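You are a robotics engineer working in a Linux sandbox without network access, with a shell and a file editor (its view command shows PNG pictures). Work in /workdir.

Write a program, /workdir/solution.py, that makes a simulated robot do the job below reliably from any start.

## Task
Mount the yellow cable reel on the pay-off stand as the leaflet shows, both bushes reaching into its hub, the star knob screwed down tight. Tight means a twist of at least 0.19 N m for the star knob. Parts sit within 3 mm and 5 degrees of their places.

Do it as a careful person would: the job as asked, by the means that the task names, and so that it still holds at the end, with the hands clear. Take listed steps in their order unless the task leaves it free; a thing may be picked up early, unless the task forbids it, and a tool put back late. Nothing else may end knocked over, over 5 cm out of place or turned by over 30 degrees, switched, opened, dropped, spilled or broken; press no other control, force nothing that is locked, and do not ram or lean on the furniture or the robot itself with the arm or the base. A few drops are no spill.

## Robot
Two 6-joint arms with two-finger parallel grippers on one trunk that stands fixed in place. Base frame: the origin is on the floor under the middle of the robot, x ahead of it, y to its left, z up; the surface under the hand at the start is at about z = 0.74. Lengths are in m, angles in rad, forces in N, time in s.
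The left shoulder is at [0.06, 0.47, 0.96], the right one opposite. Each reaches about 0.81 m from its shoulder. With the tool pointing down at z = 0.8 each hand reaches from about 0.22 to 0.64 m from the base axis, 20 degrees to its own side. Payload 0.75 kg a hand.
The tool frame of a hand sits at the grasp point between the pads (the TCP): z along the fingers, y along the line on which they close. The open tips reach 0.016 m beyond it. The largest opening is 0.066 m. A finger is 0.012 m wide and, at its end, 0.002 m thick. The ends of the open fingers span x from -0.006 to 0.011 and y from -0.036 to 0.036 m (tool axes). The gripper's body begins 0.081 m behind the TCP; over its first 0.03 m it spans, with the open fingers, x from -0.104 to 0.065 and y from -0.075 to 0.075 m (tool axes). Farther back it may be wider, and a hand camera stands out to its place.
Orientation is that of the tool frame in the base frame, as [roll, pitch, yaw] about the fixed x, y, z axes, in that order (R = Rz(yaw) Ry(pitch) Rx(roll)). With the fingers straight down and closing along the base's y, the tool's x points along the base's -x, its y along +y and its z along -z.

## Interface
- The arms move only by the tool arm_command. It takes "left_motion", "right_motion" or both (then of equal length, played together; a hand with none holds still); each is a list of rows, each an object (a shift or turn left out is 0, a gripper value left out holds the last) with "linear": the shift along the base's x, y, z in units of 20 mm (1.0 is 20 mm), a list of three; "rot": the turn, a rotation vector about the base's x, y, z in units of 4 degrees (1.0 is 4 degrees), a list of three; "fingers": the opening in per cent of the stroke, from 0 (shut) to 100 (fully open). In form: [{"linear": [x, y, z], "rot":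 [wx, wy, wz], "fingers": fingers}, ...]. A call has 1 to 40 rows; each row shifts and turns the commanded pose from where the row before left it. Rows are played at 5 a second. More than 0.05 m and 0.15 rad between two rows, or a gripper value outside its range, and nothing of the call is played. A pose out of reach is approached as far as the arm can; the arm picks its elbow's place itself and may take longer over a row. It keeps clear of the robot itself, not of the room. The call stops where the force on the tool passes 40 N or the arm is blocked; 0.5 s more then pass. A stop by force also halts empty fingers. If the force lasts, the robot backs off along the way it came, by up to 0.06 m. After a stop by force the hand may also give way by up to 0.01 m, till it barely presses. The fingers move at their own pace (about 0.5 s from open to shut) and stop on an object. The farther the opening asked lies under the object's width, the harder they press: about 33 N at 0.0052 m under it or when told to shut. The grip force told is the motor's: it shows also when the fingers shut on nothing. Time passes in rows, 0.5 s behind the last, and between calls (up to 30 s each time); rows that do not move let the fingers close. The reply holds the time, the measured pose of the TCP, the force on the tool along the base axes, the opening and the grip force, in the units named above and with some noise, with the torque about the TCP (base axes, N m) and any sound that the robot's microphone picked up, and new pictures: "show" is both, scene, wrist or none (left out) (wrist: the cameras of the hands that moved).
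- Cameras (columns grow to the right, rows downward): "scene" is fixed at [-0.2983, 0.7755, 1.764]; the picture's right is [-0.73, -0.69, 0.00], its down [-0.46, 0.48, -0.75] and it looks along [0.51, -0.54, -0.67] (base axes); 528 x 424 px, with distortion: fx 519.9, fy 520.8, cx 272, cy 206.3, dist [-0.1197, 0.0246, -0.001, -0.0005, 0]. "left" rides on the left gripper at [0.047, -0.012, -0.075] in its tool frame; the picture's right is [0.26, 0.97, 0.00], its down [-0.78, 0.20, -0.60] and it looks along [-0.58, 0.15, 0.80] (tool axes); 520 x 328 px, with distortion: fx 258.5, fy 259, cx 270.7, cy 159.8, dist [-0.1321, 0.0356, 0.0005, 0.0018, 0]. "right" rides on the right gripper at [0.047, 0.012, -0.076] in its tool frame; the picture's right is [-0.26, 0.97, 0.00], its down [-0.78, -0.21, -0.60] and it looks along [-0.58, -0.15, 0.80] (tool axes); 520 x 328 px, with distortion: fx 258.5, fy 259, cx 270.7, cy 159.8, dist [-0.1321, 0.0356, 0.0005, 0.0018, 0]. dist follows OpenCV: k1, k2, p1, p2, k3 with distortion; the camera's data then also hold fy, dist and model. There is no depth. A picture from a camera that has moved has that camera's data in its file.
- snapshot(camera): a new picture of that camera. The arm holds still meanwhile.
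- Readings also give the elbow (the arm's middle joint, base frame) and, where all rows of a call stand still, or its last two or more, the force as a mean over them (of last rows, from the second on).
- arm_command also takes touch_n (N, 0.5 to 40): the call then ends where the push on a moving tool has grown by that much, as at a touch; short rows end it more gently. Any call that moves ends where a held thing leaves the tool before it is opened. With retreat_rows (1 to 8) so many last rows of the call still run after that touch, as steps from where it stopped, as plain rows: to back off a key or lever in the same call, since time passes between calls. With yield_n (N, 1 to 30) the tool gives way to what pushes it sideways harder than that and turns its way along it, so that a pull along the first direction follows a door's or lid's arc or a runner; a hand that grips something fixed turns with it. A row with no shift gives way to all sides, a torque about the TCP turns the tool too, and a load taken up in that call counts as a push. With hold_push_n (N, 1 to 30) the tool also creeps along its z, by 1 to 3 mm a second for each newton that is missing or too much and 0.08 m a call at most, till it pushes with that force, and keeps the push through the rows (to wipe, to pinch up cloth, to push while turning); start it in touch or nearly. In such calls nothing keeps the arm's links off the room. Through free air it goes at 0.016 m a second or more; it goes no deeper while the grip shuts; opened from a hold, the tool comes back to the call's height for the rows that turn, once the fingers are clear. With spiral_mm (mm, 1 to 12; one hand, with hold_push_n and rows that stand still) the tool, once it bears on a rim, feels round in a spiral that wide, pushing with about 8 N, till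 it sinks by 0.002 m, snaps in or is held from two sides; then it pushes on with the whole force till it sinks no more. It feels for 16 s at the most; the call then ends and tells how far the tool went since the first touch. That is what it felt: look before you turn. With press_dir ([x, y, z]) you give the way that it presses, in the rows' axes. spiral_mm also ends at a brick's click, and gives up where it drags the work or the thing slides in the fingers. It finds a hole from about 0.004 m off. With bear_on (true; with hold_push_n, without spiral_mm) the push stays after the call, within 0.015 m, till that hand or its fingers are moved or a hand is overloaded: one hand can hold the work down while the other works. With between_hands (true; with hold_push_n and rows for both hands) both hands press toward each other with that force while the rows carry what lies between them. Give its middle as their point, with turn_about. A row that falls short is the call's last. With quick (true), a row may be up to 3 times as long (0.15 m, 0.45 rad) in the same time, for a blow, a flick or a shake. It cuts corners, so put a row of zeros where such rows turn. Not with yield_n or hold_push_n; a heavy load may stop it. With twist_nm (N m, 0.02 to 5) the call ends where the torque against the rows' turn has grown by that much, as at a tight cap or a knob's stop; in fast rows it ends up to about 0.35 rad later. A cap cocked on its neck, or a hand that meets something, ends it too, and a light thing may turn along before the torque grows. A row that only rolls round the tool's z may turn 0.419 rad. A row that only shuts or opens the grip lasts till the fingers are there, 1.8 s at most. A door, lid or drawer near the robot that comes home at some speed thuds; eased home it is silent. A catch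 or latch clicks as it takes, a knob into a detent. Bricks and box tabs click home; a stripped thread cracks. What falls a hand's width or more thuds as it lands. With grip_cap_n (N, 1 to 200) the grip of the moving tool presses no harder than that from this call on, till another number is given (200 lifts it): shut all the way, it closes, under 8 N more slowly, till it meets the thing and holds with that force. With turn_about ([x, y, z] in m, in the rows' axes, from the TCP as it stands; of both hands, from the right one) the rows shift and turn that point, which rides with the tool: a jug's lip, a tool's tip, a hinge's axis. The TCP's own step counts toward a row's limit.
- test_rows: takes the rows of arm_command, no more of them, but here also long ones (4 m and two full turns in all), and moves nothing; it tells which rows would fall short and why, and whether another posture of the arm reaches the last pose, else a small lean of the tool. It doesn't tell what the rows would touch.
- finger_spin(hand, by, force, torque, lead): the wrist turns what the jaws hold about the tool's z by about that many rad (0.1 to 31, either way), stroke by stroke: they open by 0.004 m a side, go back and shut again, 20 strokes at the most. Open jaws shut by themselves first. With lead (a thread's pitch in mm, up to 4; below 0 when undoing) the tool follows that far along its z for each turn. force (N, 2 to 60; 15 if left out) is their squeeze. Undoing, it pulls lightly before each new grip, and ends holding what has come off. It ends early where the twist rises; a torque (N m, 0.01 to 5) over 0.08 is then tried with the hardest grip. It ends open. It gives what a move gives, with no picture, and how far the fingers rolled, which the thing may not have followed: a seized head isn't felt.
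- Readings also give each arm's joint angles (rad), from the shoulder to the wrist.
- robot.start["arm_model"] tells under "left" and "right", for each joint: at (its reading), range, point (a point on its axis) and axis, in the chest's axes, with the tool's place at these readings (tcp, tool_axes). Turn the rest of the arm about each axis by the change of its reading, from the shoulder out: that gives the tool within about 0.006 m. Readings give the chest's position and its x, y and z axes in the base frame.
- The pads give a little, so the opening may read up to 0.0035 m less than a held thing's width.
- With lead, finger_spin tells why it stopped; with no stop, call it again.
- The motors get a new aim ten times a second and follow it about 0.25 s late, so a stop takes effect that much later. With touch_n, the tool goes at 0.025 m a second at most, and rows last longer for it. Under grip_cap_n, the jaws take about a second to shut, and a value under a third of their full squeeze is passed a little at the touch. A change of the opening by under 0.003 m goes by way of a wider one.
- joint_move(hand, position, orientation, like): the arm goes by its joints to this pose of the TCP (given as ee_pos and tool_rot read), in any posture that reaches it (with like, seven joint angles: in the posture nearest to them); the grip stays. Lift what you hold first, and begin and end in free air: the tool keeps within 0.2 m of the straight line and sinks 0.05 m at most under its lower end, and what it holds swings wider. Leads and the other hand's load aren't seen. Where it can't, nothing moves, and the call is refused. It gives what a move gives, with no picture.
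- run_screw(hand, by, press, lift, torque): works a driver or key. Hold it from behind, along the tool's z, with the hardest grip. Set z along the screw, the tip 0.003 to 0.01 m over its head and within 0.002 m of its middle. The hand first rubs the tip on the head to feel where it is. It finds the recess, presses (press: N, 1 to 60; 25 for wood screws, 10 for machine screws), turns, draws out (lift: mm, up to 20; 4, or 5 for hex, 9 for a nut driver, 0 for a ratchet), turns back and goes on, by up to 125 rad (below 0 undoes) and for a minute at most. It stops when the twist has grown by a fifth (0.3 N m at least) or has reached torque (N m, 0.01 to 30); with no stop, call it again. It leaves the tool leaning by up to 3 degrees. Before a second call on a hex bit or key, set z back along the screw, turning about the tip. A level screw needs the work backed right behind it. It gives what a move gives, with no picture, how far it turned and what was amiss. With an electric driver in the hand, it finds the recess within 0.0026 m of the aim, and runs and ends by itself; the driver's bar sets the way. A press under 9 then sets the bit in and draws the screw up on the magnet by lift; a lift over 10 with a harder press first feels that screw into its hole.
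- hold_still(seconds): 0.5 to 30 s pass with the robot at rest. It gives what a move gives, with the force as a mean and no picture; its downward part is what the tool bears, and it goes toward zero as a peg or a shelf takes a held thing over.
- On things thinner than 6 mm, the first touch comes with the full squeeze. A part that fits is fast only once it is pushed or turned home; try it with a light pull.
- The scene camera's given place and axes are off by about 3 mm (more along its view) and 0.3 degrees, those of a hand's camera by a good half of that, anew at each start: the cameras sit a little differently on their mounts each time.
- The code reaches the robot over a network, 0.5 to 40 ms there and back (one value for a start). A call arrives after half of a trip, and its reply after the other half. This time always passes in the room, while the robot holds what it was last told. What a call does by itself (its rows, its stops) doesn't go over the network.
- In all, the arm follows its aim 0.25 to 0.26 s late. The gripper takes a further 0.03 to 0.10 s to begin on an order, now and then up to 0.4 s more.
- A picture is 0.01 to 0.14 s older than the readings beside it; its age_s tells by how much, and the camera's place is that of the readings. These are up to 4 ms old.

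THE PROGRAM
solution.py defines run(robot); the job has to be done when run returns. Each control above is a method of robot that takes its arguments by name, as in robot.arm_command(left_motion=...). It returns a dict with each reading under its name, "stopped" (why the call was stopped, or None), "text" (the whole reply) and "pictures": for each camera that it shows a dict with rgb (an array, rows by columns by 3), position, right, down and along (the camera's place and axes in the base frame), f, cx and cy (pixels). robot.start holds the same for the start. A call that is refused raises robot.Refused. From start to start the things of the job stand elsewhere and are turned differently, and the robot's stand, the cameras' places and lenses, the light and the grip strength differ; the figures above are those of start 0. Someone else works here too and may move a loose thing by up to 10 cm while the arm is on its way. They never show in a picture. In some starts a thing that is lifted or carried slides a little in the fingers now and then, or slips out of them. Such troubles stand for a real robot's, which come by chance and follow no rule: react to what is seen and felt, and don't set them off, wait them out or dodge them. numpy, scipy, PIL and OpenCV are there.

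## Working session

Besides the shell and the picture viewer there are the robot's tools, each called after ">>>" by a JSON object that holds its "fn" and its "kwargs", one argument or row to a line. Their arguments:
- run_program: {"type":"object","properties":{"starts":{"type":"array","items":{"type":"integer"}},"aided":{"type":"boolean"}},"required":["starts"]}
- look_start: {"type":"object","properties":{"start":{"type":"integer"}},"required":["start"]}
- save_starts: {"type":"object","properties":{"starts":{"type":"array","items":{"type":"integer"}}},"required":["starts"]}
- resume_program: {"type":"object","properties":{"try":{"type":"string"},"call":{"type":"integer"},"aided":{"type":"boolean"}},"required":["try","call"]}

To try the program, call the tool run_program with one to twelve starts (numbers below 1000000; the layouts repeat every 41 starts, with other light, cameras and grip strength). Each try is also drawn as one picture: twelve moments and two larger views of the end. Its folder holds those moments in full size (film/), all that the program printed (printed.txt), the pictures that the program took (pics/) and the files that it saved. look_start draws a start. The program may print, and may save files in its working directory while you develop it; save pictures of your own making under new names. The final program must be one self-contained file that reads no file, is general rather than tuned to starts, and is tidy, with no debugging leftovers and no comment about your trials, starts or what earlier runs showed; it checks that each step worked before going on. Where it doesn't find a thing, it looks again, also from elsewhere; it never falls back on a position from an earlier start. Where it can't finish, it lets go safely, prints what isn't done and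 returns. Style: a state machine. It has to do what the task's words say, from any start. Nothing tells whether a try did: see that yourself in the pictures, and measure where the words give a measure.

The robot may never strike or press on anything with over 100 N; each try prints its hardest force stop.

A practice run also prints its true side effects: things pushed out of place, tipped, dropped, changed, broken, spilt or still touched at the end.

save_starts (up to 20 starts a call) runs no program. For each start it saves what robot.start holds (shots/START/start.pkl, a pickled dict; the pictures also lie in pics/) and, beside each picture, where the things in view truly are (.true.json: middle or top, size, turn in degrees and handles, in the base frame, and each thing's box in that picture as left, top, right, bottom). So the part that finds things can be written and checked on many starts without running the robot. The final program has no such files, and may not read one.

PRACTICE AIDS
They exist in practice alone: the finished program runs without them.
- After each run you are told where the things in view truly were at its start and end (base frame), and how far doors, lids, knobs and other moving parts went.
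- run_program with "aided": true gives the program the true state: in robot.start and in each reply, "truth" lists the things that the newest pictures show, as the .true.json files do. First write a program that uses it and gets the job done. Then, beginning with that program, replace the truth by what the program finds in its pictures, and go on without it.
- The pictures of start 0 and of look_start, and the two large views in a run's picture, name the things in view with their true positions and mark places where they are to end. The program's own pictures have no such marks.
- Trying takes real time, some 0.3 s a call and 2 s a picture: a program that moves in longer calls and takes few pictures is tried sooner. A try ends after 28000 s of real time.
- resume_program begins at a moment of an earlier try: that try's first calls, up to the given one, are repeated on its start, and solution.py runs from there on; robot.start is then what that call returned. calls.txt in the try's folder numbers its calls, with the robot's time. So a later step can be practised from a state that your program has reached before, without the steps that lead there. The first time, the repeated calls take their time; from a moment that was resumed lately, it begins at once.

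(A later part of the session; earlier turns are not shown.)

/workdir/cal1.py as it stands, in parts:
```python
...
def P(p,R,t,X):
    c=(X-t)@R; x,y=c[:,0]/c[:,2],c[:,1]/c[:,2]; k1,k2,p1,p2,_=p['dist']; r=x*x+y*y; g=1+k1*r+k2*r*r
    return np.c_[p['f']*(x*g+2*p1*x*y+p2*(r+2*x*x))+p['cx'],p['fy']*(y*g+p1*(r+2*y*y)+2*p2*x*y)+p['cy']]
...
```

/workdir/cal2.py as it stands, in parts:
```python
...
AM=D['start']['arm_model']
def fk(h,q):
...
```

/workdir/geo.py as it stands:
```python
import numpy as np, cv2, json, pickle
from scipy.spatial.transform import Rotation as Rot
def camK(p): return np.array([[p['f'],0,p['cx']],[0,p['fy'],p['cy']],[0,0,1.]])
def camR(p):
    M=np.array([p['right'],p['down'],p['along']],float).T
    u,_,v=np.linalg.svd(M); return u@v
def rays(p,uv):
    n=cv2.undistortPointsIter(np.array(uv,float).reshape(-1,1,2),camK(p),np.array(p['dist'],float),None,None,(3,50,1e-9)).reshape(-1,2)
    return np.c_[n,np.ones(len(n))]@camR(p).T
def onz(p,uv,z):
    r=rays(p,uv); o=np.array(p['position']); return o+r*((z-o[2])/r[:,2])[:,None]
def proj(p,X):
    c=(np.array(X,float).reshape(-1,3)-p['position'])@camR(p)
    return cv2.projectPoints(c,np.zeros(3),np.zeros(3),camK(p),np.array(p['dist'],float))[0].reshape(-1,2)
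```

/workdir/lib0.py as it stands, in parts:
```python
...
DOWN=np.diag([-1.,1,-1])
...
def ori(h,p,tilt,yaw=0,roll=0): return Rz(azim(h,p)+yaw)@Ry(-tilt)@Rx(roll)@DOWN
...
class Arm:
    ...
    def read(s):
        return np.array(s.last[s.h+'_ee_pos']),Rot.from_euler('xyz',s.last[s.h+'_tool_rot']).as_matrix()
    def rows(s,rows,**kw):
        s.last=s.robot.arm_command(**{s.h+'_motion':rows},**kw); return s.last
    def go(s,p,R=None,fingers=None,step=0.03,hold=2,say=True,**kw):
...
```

View /workdir/view/a.png

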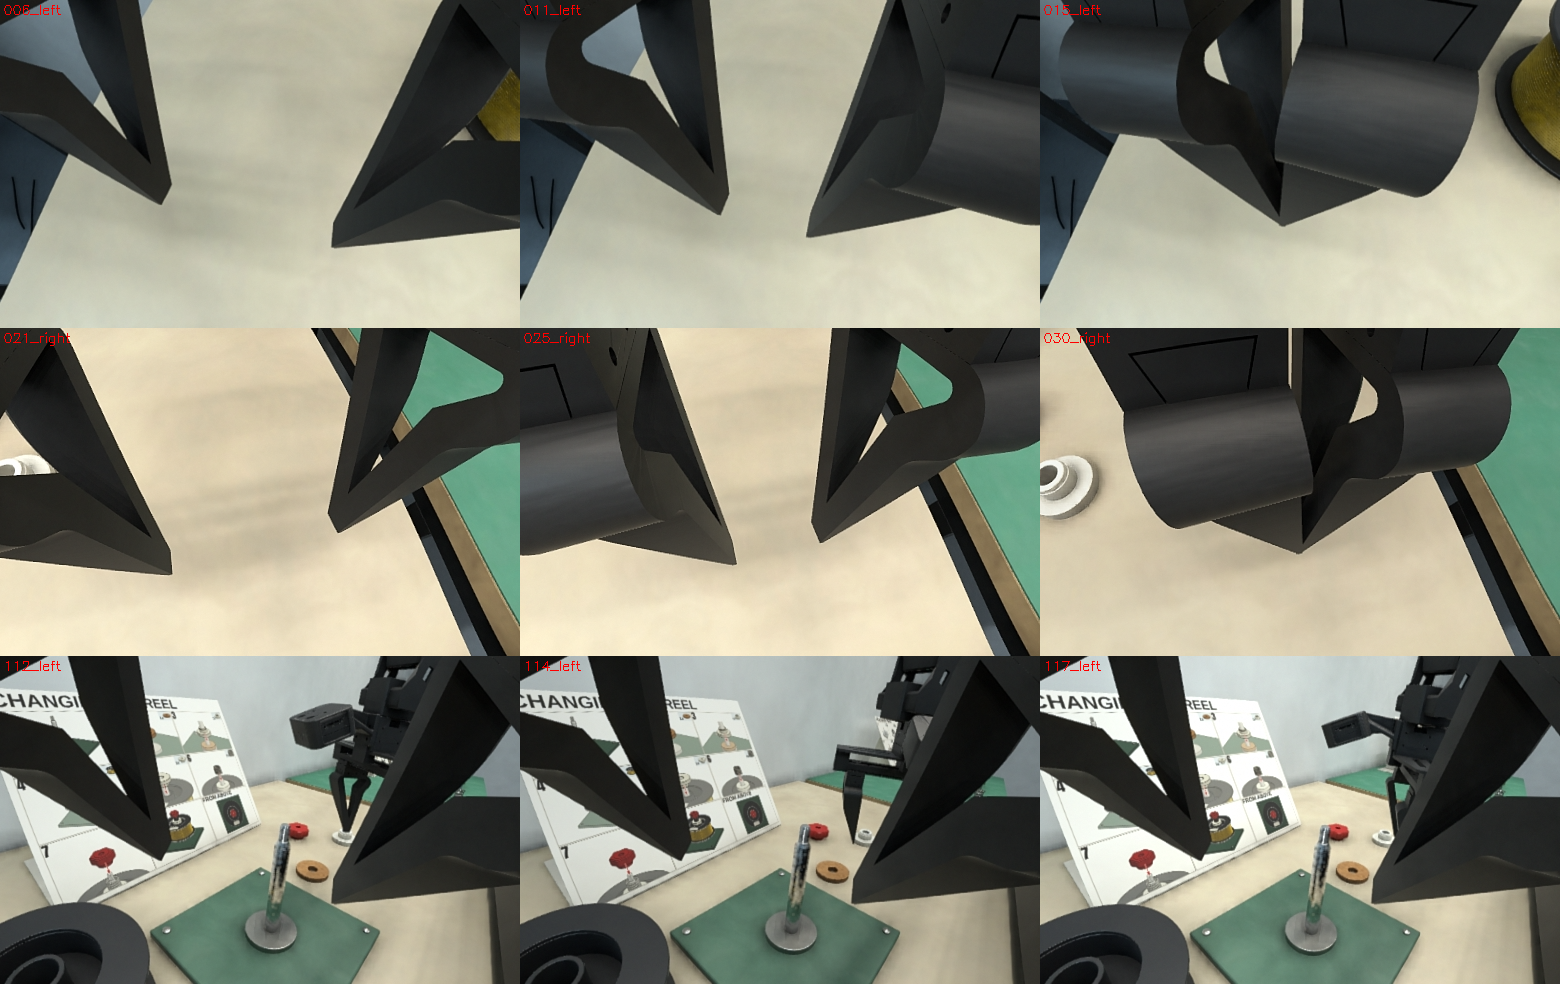

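```bash
cd /workdir; cat > fin1.py <<'E'
from cal1 import *
D=pickle.load(open('runs/006_start0/log.pkl','rb')); V=[l for l in D['log'] if l['tag']=='finger']
out=[]
for l in (V[0],V[2],V[6],V[8]):
    h=l['cam']; p=l['pic']; rd=l['read']; tp=np.array(rd[h+'_ee_pos']); Q=Rot.from_euler('xyz',rd[h+'_tool_rot']).as_matrix(); w=rd[h+'_gripper_width']
    c=Q.T@(np.array(p['position'])-tp); R=Q.T@camR(p); print(c,w)
    for sg in ((1,) if h=='left' else (-1,)):
        x,z=np.meshgrid(np.arange(-50,50,.25),np.arange(-90,25,.25))
        X=np.c_[x.ravel(),np.full(x.size,sg*w*500),z.ravel()]/1e3
        u=P(p,R,c,X).astype(np.float32); u[((X-c)@R)[:,2]<.01]=-10
        im=cv2.remap(((p['rgb'][:,:,::-1]/255.)**.5*255).astype(np.uint8),u[:,0].reshape(x.shape),u[:,1].reshape(x.shape),1)
        for k in range(-50,50,10): cv2.line(im,((k+50)*4,0),((k+50)*4,459),(0,0,255) if k==0 else (255,128,0),1)
        for k in range(-90,25,10): cv2.line(im,(0,(k+90)*4),(399,(k+90)*4),(0,0,255) if k==0 else (255,128,0),1)
        out.append(im)
cv2.imwrite('view/a.png',np.hstack(out))
E
python3 fin1.py
```

```text
[ 0.04645358 -0.01289229 -0.0755036 ] 0.0662
[ 0.04645856 -0.01289282 -0.07531187] 0.0332
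[ 0.04730698  0.01206025 -0.0756402 ] 0.066
[ 0.0472566   0.01185058 -0.07512435] 0.033
```

View /workdir/view/a.png

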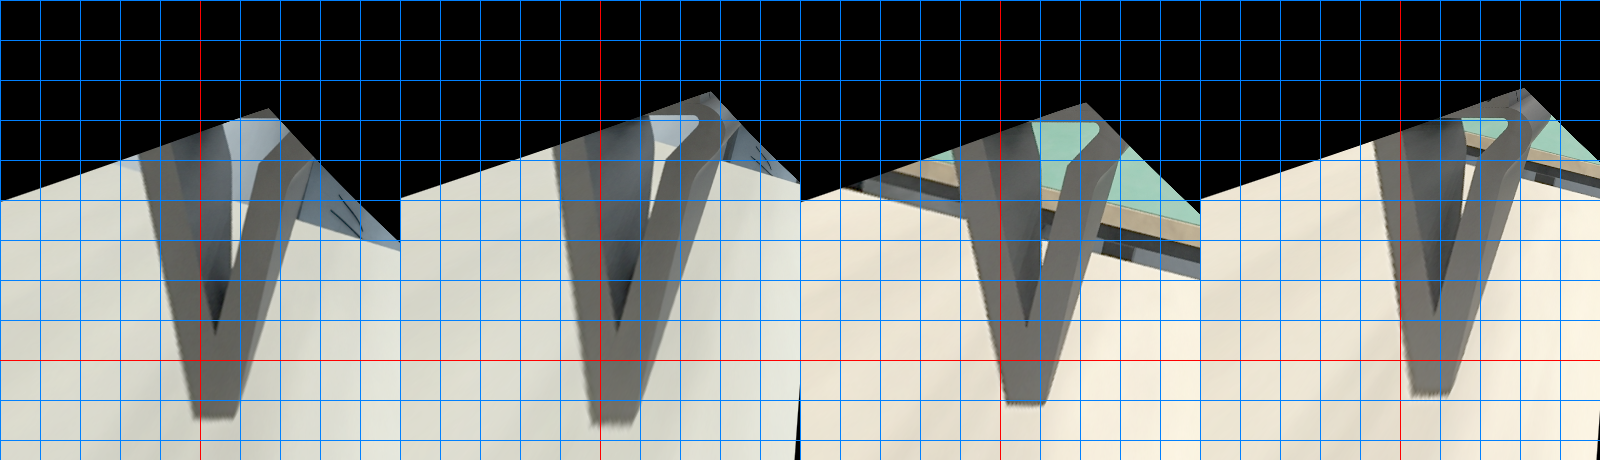

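```bash
cd /workdir; cat > fin2.py <<'E'
from cal1 import *
from scipy.ndimage import gaussian_filter1d as gf
np.set_printoptions(linewidth=200,suppress=True)
D=pickle.load(open('runs/006_start0/log.pkl','rb')); V=[]
for l in D['log']:
    if l['tag']=='finger' and l['read'][l['cam']+'_gripper_width']>.03: V.append((0 if l['cam']=='left' else 1,l['cam'],l['pic'],l['read']))
for s in range(1,20):
    d=pickle.load(open(f'shots/{s}/start.pkl','rb'))
    for k,h in enumerate(('left','right')): V.append((2*s+k,h,d['pictures'][h],d))
W=[]
for i,h,p,rd in V:
    tp=np.array(rd[h+'_ee_pos']); Q=Rot.from_euler('xyz',rd[h+'_tool_rot']).as_matrix()
    W.append((i,p,Q.T@camR(p),Q.T@(np.array(p['position'])-tp),rd[h+'_gripper_width'],h))
print([ (np.mean([w[3] for w in W if w[5]==h],0).round(4),np.std([w[3] for w in W if w[5]==h],0).round(4)) for h in ('left','right')])
def lines(g,w):
    x0,y0,x1,y1,z1,x2,x3,y3,y2=g; out=[]
    for sg in (1,-1):
        for a,b,n in (((x0,y0,-40),(x1,y1,z1),14),((x1,y1,z1),(x2,y1,z1),6),((x2,y2,z1),(x3,y3,-20),14)):
            s=np.linspace(.15,.85,n)[:,None] if n<10 else np.linspace(.06,.94,n)[:,None]
            a=(np.array(a)/1e3+[0,w/2,0])*[1,sg,1]; b=(np.array(b)/1e3+[0,w/2,0])*[1,sg,1]
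            out.append(np.c_[a+s*(b-a),np.tile((b-a)*sg,(n,1))])
    return np.vstack(out)
g=np.array([-12,0,-2,0,14,9,18,10,2.]); off=np.zeros((40,3))
for span in (20,12,6,3,2):
    O=[]
    for i,p,R,c,w,h in W:
        X=lines(g,w); u=P(p,R,c+off[i],X[:,:3]); t=P(p,R,c+off[i],X[:,:3]+X[:,3:]*1e-3)-u; t/=np.linalg.norm(t,axis=1)[:,None]; n=np.c_[-t[:,1],t[:,0]]
        s=np.arange(-span-1,span+1.01,.25); q=u[:,None]+s[None,:,None]*n[:,None]
        v=mc(p['rgb'].mean(2)/255,[q[...,1],q[...,0]],order=1,mode='nearest'); d=gf(v,3,axis=1,order=1)*4
        if span==20 and i==0: print(np.sign(d[np.arange(len(u)),abs(d).argmax(1)]))
        d=abs(d); j=d[:,4:-4].argmax(1)+4; k=np.arange(len(u)); a,b,cc=d[k,j-1],d[k,j],d[k,j+1]
        O.append((u+(s[j]+.25*np.clip((a-cc)/(2*(a-2*b+cc)-1e-9),-1,1))[:,None]*n,n,b>.08))
    def f(z):
        of=z[9:].reshape(-1,3)/1e3
        return np.hstack([((P(p,R,c+of[i],lines(z[:9],w)[:,:3])-o[0])*o[1]).sum(1)*o[2] for (i,p,R,c,w,h),o in zip(W,O)]+[z[9:]*.1])
    z=least_squares(f,np.r_[g,off.ravel()*1e3],loss='cauchy',f_scale=span/6,max_nfev=15).x; g=z[:9]; off=z[9:].reshape(-1,3)/1e3
    r=f(z)[:-120]; print(g.round(2),np.median(abs(r[r!=0])).round(3),(abs(r)>1).mean())
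print((off[:8]*1e3).round(1),off.std(0)*1e3, off[::2].mean(0)*1e3, off[1::2].mean(0)*1e3)
E
python3 fin2.py
```

```text
[(array([ 0.0469, -0.0127, -0.0752]), array([0.0006, 0.0005, 0.0002])), (array([ 0.0472,  0.0123, -0.0753]), array([0.0003, 0.0003, 0.0002]))]
[-1. -1. -1. -1. -1. -1. -1. -1. -1. -1. -1. -1. -1. -1. -1. -1. -1. -1. -1. -1. -1. -1. -1. -1. -1. -1. -1. -1. -1. -1. -1. -1. -1. -1. -1. -1. -1. -1. -1. -1. -1. -1. -1. -1. -1. -1. -1. -1. -1.
 -1. -1. -1. -1. -1. -1. -1. -1. -1. -1. -1. -1. -1. -1. -1. -1. -1. -1. -1.]
[-1. -1. -1. -1. -1. -1. -1. -1. -1. -1. -1. -1. -1. -1. -1. -1. -1. -1. -1. -1. -1. -1. -1. -1. -1. -1. -1. -1. -1. -1. -1. -1. -1. -1. -1. -1. -1. -1. -1. -1. -1. -1. -1. -1. -1. -1. -1. -1. -1.
 -1. -1. -1. -1. -1. -1. -1. -1. -1. -1. -1. -1. -1. -1. -1. -1. -1. -1. -1.]
[-1. -1. -1. -1. -1. -1. -1. -1. -1. -1. -1. -1. -1. -1. -1. -1. -1. -1. -1. -1. -1. -1. -1. -1. -1. -1. -1. -1. -1. -1. -1. -1. -1. -1. -1. -1. -1. -1. -1. -1. -1. -1. -1. -1. -1. -1. -1. -1. -1.
 -1. -1. -1. -1. -1. -1. -1. -1. -1. -1. -1. -1. -1. -1. -1. -1. -1. -1. -1.]
[-1. -1. -1. -1. -1. -1. -1. -1. -1. -1. -1. -1. -1. -1. -1. -1. -1. -1. -1. -1. -1. -1. -1. -1. -1. -1. -1. -1. -1. -1. -1. -1. -1. -1. -1. -1. -1. -1. -1. -1. -1. -1. -1. -1. -1. -1. -1. -1. -1.
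 -1. -1. -1. -1. -1. -1. -1. -1. -1. -1. -1. -1. -1. -1. -1. -1. -1. -1. -1.]
[-19.13   4.45  -1.04  -0.2   13.18   8.52  15.66  15.49   2.96] 0.212 0.07832480818414322
[-20.91   5.21  -1.08  -0.16  16.18   8.43  15.94  17.61   2.91] 0.155 0.04379795396419437
[-20.97   5.26  -1.06  -0.17  16.     8.45  15.91  17.49   2.8 ] 0.144 0.017902813299232736
[-20.95   5.25  -1.05  -0.17  15.94   8.45  15.91  17.45   2.79] 0.138 0.008312020460358057
[-20.96   5.25  -1.06  -0.17  15.95   8.44  15.92  17.39   2.78] 0.131 0.0079923273657289
[[-0.1  0.7  2.6]
 [-0.6  2.3  0.5]
 [ 1.4 -2.  -1.8]
 [ 2.9  1.9 -0.8]
 [-1.7  2.5  0.3]
 [ 0.3  0.2 -4.2]
 [ 0.2  0.4  0.9]
 [-0.5  0.2 -1.4]] [1.48978953 1.1778401  1.8946753 ] [ 0.06002079  0.47562851 -0.00965705] [-0.1052159   0.47231798 -0.02673517]
```

```bash
cd /workdir; cat > exp.py <<'E'
def run(robot):
    L=Arm(robot,'left'); R=Arm(robot,'right'); rng=np.random.default_rng(1)
    rec=[]; orig=robot.arm_command
    def ac(**kw):
        r=orig(**kw); rec.append((kw,{k:v for k,v in r.items() if k not in('pictures','text','truth')})); return r
    class W: 
        arm_command=staticmethod(ac)
    L.robot=R.robot=W
    L.go([0.25,0.5,1.0],DOWN,say=False)
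    for c in ([0.33,-0.25,0.85],[0.38,-0.05,0.97],[0.45,-0.3,0.85]):
        p=np.array(c); R.go(p,ori('right',p,15),say=False)
        for k in range(16):
            sc=(1,0.3)[k%2]
            R.go(p+rng.uniform(-.025,.025,3)*sc,ori('right',p,15+sc*rng.uniform(-8,8),sc*rng.uniform(-8,8),sc*rng.uniform(-8,8)),step=(0.03,0.008)[k//2%2],hold=0,say=False)
            if k%4==0: R.rows([{}]*3)
    pickle.dump((robot.start,rec),open('log.pkl','wb'))
E
cat lib0.py exp.py > solution.py
cat > fr1.py <<'E'
import sys,pickle,numpy as np
from scipy.spatial.transform import Rotation as Rot
np.set_printoptions(linewidth=200,suppress=True)
st,rec=pickle.load(open(sys.argv[1]+'/log.pkl','rb')); AM=st['arm_model']
exec('def fk'+open('cal2.py').read().split('def fk')[1].split("for h in(")[0])
h='right'
def ik(p,R,q):
    q=np.array(q)
    for i in range(8):
        f,F,ax,pt=fk(h,q); J=np.vstack([ax.T,np.cross(ax,f-pt).T])
        q=q+np.insert(np.linalg.solve(J,np.r_[Rot.from_matrix(R@F.T).as_rotvec(),p-f]),2,0)
    return q
rd=lambda r:(np.array(r[h+'_ee_pos']),Rot.from_euler('xyz',r[h+'_tool_rot']).as_matrix())
p,R=rd(st); qp=ik(p,R,st[h+'_joint angles']); out=[]
for kw,r in rec:
    if h+'_motion' not in kw: continue
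    for row in kw[h+'_motion']:
        p=p+np.array(row.get('linear',[0,0,0]))*.02; R=Rot.from_rotvec(np.radians(4)*np.array(row.get('rot',[0,0,0]))).as_matrix()@R
    q=ik(*rd(r),r[h+'_joint angles']); qc=ik(p,R,q); f,F,ax,pt=fk(h,q)
    tau=np.cross(ax,f-pt)@r[h+'_ft_force']+ax@r[h+'_torque']
    out.append((np.delete(q-qp,2),np.delete(qc-q,2),tau,np.delete(q,2))); qp=q
out=np.array(out); import cv2
im=np.full((600,1500,3),255,np.uint8)
for j in range(6):
    for k,(a,sc) in enumerate(((0,8),(2,(.6,4,3,.3,.3,.3)[j]))):
        x0,y0=j*250+125,k*300+150; cv2.line(im,(x0-120,y0),(x0+120,y0),(200,200,200)); cv2.line(im,(x0,y0-140),(x0,y0+140),(200,200,200))
        for g in(-1,-.5,.5,1): cv2.line(im,(x0-120,int(y0-g*100)),(x0+120,int(y0-g*100)),(235,235,235))
        for n,o in enumerate(out):
            x=np.degrees(o[a,j]) if a==0 else o[a,j]
            cv2.circle(im,(int(x0+np.clip(x/sc,-1,1)*120),int(y0-np.degrees(o[1,j])*100)),2,[(0,0,255),(0,150,0),(255,0,0)][min(2,n//21)],-1)
    d=np.degrees(out[:,0,j]); e=np.degrees(out[:,1,j]); print(j,np.median(e[d>.3]).round(2),e[d>.3].std().round(2),np.median(e[d<-.3]).round(2),e[d<-.3].std().round(2),'k',np.polyfit(out[:,1,j],out[:,2,j],1).round(2))
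cv2.imwrite('view/a.png',im)
E
```

```text
(no output)
```

>>> {"fn": "run_program", "kwargs": {
  "starts": [0,7],
  "aided": true
}}

```text
start 0: the program ran to its end; ended at 77 s after 64 calls; force stops 0; side effects: none; picture: runs/007_start0/film.png
truly, at the start (base frame, m): cork brake disc middle [0.433, -0.043, 0.744], turned 145.0 degrees; flanged bush middle [0.446, -0.204, 0.752], turned -19.0 degrees; yellow cable reel middle [0.462, 0.325, 0.773], turned -90.0 degrees; flanged bush middle [0.331, -0.103, 0.752], turned -106.0 degrees; brake spring middle [0.261, 0.135, 0.751], turned -63.0 degrees; star knob middle [0.528, -0.14, 0.752], turned -21.0 degrees
truly, at the end (base frame, m): cork brake disc middle [0.433, -0.043, 0.744], turned 145.0 degrees; flanged bush middle [0.446, -0.204, 0.752], turned -19.0 degrees; yellow cable reel middle [0.462, 0.325, 0.773], turned -90.0 degrees; flanged bush middle [0.331, -0.103, 0.752], turned -106.0 degrees; star knob middle [0.528, -0.14, 0.752], turned -21.0 degrees; pay-off leaflet middle [0.698, 0.089, 0.873], turned -86.0 degrees

start 7: the program ran to its end; ended at 79 s after 64 calls; force stops 0; side effects: none; picture: runs/007_start7/film.png
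truly, at the start (base frame, m): cork brake disc middle [0.426, -0.304, 0.744], turned -7.0 degrees; flanged bush middle [0.239, -0.066, 0.752], turned 25.0 degrees; yellow cable reel middle [0.337, 0.27, 0.773], turned -120.0 degrees; flanged bush middle [0.326, -0.147, 0.752], turned -82.0 degrees; brake spring middle [0.387, -0.084, 0.751], turned -141.0 degrees; star knob middle [0.451, -0.11, 0.752], turned -169.0 degrees
truly, at the end (base frame, m): cork brake disc middle [0.426, -0.304, 0.744], turned -7.0 degrees; flanged bush middle [0.239, -0.066, 0.752], turned 25.0 degrees; yellow cable reel middle [0.337, 0.27, 0.773], turned -120.0 degrees; flanged bush middle [0.326, -0.147, 0.752], turned -82.0 degrees; brake spring middle [0.387, -0.084, 0.751], turned -141.0 degrees; star knob middle [0.451, -0.11, 0.752], turned -169.0 degrees; pay-off leaflet middle [0.651, 0.109, 0.873], turned -93.0 degrees
```

```bash
cd /workdir; python3 fr1.py runs/007_start7; python3 fr1.py runs/007_start0
```

```text
0 0.68 0.23 0.48 0.18 k [-14.63   0.12]
1 1.02 0.35 -0.28 0.78 k [-14.79   0.27]
2 -0.08 0.24 -1.0 0.32 k [-135.11   -1.39]
3 -1.45 0.68 -1.78 0.85 k [-0.27 -0.01]
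4 -0.13 0.39 -0.74 0.37 k [59.91  0.37]
5 2.08 1.04 1.54 0.97 k [ 0.23 -0.01]
0 0.74 0.25 0.56 0.17 k [-19.71   0.25]
1 1.23 0.43 -0.22 0.68 k [-7.02  0.26]
2 0.11 0.3 -0.99 0.3 k [-151.42   -1.3 ]
3 -1.47 0.74 -2.1 0.79 k [-0.45 -0.01]
4 -0.17 0.47 -0.77 0.44 k [51.84  0.35]
5 2.46 1.07 1.71 0.9 k [ 0.44 -0.02]
```

View /workdir/view/a.png

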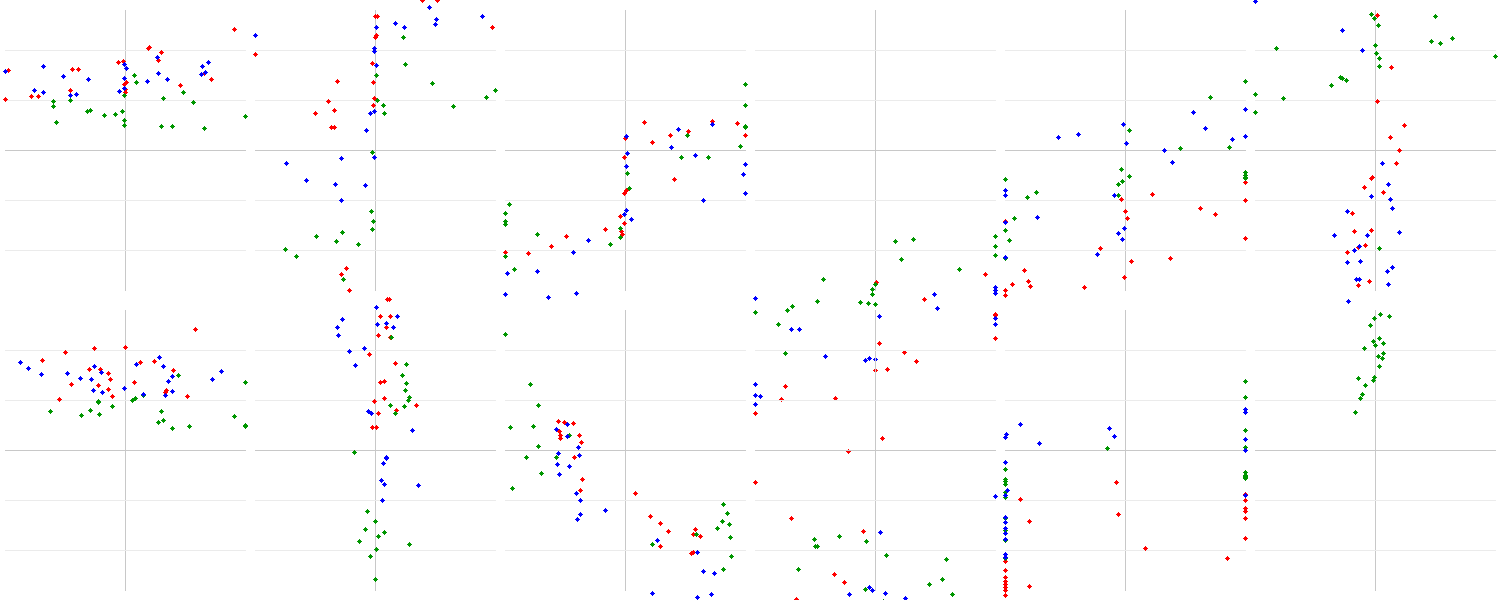

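```bash
cd /workdir; cat > fr2.py <<'E'
exec(open('fr1.py').read().split("p,R=rd(st)")[0])
from scipy.optimize import least_squares
p,R=rd(st); qp=ik(p,R,st[h+'_joint angles']); data=[]
for kw,r in rec:
    if h+'_motion' not in kw: continue
    for row in kw[h+'_motion']:
        p=p+np.array(row.get('linear',[0,0,0]))*.02; R=Rot.from_rotvec(np.radians(4)*np.array(row.get('rot',[0,0,0]))).as_matrix()@R
    pm,Rm=rd(r); q=ik(pm,Rm,r[h+'_joint angles']); f,F,ax,pt=fk(h,q); J=np.vstack([ax.T,np.cross(ax,f-pt).T])
    data.append((np.delete(q-qp,2),J,np.r_[Rot.from_matrix(R@Rm.T).as_rotvec(),p-pm],Rm,J.T@np.r_[r[h+'_torque'],r[h+'_ft_force']],len(kw[h+'_motion']),r['t'])); qp=q
E=lambda z:np.degrees([np.linalg.solve(d[1],d[2]+np.r_[d[3]@z[:3],z[3:6]]) for d in data])
dq=np.degrees([d[0] for d in data]); s=np.sign(dq)*(abs(dq)>.3)
z=least_squares(lambda z:np.r_[((E(z)-s*z[6:12]-z[12:])*abs(s)).ravel(),z[12:]*[3,.1,.1,1,1,1]],np.zeros(18),loss='soft_l1',f_scale=.1).x
print(np.degrees(z[:3]).round(2),(z[3:6]*1e3).round(1),z[6:12].round(2),z[12:].round(2))
e=E(z)
for k in range(0,45): print(data[k][5],dq[k].round(1),e[k].round(2),data[k][4].round(2))
E
python3 fr2.py runs/007_start0
```

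```text
[-0.88 -1.14 -0.  ] [-0.2 -1.6 12.8] [0.1  0.73 0.55 0.31 0.31 0.21] [ 0.01 -1.61 -0.13 -0.13  0.04 -0.  ]
13 [-23.4 -24.2  80.8   2.  -72.2 -64.2] [-0.32 -1.56  0.47  0.1  -0.38 -0.22] [-0.33 -0.2  -1.15 -0.17 -0.46 -0.06]
2 [  5.3   3.4   3.3 -16.1 -13.9  23.3] [ 0.06 -0.88  0.38 -0.75 -0.31  0.53] [-0.08 -0.94 -1.06 -0.02 -0.24  0.03]
3 [ 0.1  0.1  0.1 -0.8 -0.2  0.5] [-0.03 -0.94  0.27  0.05 -0.09  0.04] [ 0.05 -1.1  -1.11  0.01 -0.26  0.03]
2 [ -5.7  -0.1  -4.9  16.3  15.5 -24.6] [-0.27 -2.1  -0.54  0.09  0.69 -0.22] [-0.06  1.37  0.88 -0.05 -0.02 -0.01]
3 [ 5.8 -0.1 -0.  -9.5 -1.6 20.5] [ 0.09 -1.77  0.15 -0.84 -0.4   0.84] [-0.07  0.67  0.25  0.06  0.05  0.04]
3 [ -6.2  -2.7   1.3  12.9   0.4 -22.5] [-0.3  -2.27  0.6   0.35  0.02 -0.45] [ 0.31  0.06 -1.51  0.04 -0.96 -0.07]
2 [-3.6  4.1 -6.4  7.4  5.  -4.1] [-0.13 -0.79 -0.63  0.22  0.38 -0.01] [ 0.21  0.41  1.65 -0.1   0.71 -0.04]
3 [ 0.   0.2 -0.2  0.1  0.  -0. ] [-0.16 -0.96 -0.43  0.14  0.35  0.03] [ 0.2   0.17  1.71 -0.08  0.8  -0.01]
2 [ 2.3 -4.   7.5 -5.9 -7.5  1.2] [ 0.03 -2.15  0.6  -0.11 -0.16 -0.12] [-0.41  0.13 -1.29 -0.04 -0.64  0.02]
4 [ 1.6  0.  -1.3  3.3  9.  -2.9] [ 0.18 -1.17 -0.47 -0.01  0.4   0.27] [-0.15  0.53  1.77 -0.2   0.68 -0.02]
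4 [ 0.  -0.1 -0.  -6.2 -6.7  6.7] [-0.22 -1.81  0.25 -0.37 -0.12  0.44] [-0.08  0.19 -1.27  0.07 -0.63  0.06]
2 [ 3.7 -3.1  4.2  0.8 -6.4  7.9] [-0.1  -2.12  0.56  0.06 -0.28  0.02] [-0.13 -0.02 -1.63 -0.02 -0.75 -0.01]
3 [-0.  -0.   0.1  0.  -0.  -0. ] [-0.09 -2.09  0.5   0.05 -0.24  0.04] [-0.27  0.33 -1.62 -0.05 -0.81 -0.01]
2 [-3.5  0.  -0.  -1.8  3.  -7.9] [-0.08 -1.46 -0.47 -0.5   0.14  0.21] [-0.12  0.52  0.88  0.05  0.26  0.07]
3 [-0.4 -2.5  3.1 -5.5 -2.7  0.5] [-0.13 -1.99  0.31 -0.23 -0.04  0.18] [ 0.08  0.31 -1.61  0.01 -0.82  0.01]
4 [ 2.5  3.2 -3.9  0.5  1.8  9. ] [ 0.19 -1.1  -0.5  -0.45  0.51  0.52] [-0.3   0.49  1.88 -0.05  0.79  0.01]
3 [ -7.8   7.8 -12.1  14.   16.4 -22.9] [-0.02 -0.98 -0.73 -0.2   0.66  0.43] [ 0.24  0.38  1.72 -0.1   0.81 -0.04]
3 [-0.1  0.1 -0.2  0.3  0.2 -0.2] [ 0.07 -1.06 -0.53 -0.49  0.47  0.6 ] [ 0.15  0.13  1.1  -0.11  0.53 -0.05]
2 [  7.3  -2.9   5.8 -13.7  -9.9  19.1] [ 0.44 -2.27  0.7  -1.23 -0.58  1.27] [ 0.35 -0.09 -1.67  0.15 -0.81  0.04]
5 [-3.1 -2.7 -0.3 -2.7  6.   1.6] [ 0.02 -2.06 -0.43 -0.74  0.29  0.64] [-0.18  0.72  0.64  0.05 -0.02  0.05]
4 [ 1.6  0.1  1.8  2.8 -6.3 -0.6] [ 0.25 -0.9   0.43 -0.11 -0.45  0.13] [ 0.   -0.86 -1.1  -0.06 -0.24 -0.03]
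10 [ 14.7  20.5 -53.    1.8  31.9  -1.9] [-0.13 -0.92 -0.56 -0.   -0.01 -0.21] [ 0.55  1.01  2.43  0.18  1.37 -0.  ]
1 [ 2.4 -2.2  5.6 -1.  -6.5  0.2] [-0.24 -2.41  0.14 -0.31 -0.28  0.16] [ 0.32  0.31 -1.71  0.12 -1.33 -0.01]
3 [-0.1 -0.2  0.3  0.  -0.2 -0.1] [-0.18 -2.2  -0.18 -0.33 -0.12  0.22] [ 0.19 -0.24 -2.82  0.07 -1.89 -0.  ]
2 [-2.5  1.9 -9.  -0.4  9.1  0.3] [-0.08 -0.3  -1.83 -0.46  0.91  0.05] [0.18 0.56 2.29 0.15 1.52 0.02]
5 [-4.8  7.4 -8.7  5.6  9.1 -2.3] [ 0.03 -0.98 -0.5  -0.21 -0.12  0.14] [-0.13  1.16  2.61 -0.19  1.63 -0.  ]
4 [  3.9  -6.   10.6  -3.8 -10.4  -0.2] [ 0.09 -2.52  0.4  -0.37 -0.58  0.44] [-0.11  0.05 -2.3   0.02 -1.74  0.01]
2 [ 2.5  2.  -9.4 -3.4  6.9  5.1] [ 0.09 -0.55 -1.03 -0.32  0.17  0.36] [0.05 1.05 2.67 0.17 1.72 0.01]
3 [-0.   0.1 -0.3  0.   0.3  0.3] [ 0.12 -0.66 -0.76 -0.38 -0.12  0.09] [0.09 0.93 2.3  0.14 1.47 0.01]
2 [-1.3 -2.6 10.7  2.6 -7.3 -2.2] [-0.11 -2.48  0.45  0.16 -0.52 -0.16] [-0.22 -0.52 -2.87 -0.15 -1.96 -0.04]
6 [ -4.5   0.6  -5.9  10.   -0.4 -10.2] [-0.23 -0.8  -0.95  0.26 -0.04 -0.39] [ 0.17  0.51  1.78 -0.14  1.38 -0.05]
5 [  4.6  -0.2   4.2 -11.5  -0.4  11.2] [ 0.02 -1.55  0.32 -0.55 -0.21  0.02] [-0.13 -0.67 -1.4  -0.02 -0.76  0.01]
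1 [ 3.1 -0.2  3.8 -5.8 -5.9  4.3] [-0.2  -2.45  0.28 -0.49 -0.45 -0.05] [ 0.75 -0.31 -2.45  0.18 -1.67  0.02]
3 [-0.  -0.1  0.2 -0.2 -0.2  0.1] [-0.18 -2.37  0.13 -0.33 -0.22 -0.15] [ 0.73  0.02 -2.09  0.19 -1.52  0.02]
2 [-4.8 -1.1 -1.   8.5  3.7 -6.1] [-0.03 -2.5  -0.71  0.25  0.19 -0.4 ] [-0.06  1.17  0.69 -0.09 -0.04 -0.04]
4 [-0.6 -5.2  9.2  9.  -8.2 -6.6] [-0.15 -2.55  0.56  0.23 -0.71 -0.01] [-0.13 -0.16 -2.15  0.03 -1.33 -0.03]
3 [  0.6   5.2 -12.5  -6.4  12.5   4. ] [ 0.27 -0.98 -0.6  -0.64 -0.    0.53] [0.27 0.98 2.57 0.07 1.56 0.04]
1 [ 5.3  3.8 -7.4 -5.5  5.7  3.8] [-0.21 -0.78 -1.1  -0.58  0.67  0.34] [ 0.24  1.05  2.47  0.14  1.57 -0.  ]
3 [-0.2  0.2 -0.3 -0.2  0.3  0. ] [-0.04 -0.95 -0.78 -0.4   0.34  0.3 ] [-0.37  1.13  2.63 -0.02  1.64  0.  ]
2 [-3.7 -2.1  8.9  1.4 -7.7 -2.9] [ 0.02 -2.85  0.88  0.23 -0.72 -0.31] [ 0.04  0.01 -2.37 -0.02 -1.81 -0.02]
2 [  0.8  -3.9   7.7  -6.  -10.8  12.7] [ 0.27 -2.53  0.4  -0.95 -0.39  0.89] [ 0.66  0.12 -2.17  0.18 -1.54  0.01]
3 [ -2.3   0.7  -7.7   8.2  11.2 -14.3] [-0.1  -1.   -0.62  0.2   0.08 -0.36] [-0.17  0.67  2.46 -0.15  1.58 -0.03]
12 [-28.   -8.1  39.2  -0.6 -30.3   1.9] [ 0.1  -0.95  0.03 -0.28  0.06  0.24] [ 0.48 -1.21 -1.22  0.03 -0.29 -0.07]
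2 [ 2.8  4.1  0.4 -3.3 -3.1  7.8] [ 0.09 -0.95  0.08 -0.35  0.34  0.06] [-0.17 -1.09 -1.19 -0.08 -0.3  -0.02]
3 [-0.   0.1 -0.   0.   0.1 -0. ] [ 0.1  -1.03  0.13 -0.38  0.25  0.1 ] [-0.22 -1.23 -1.11  0.   -0.21  0.06]
```

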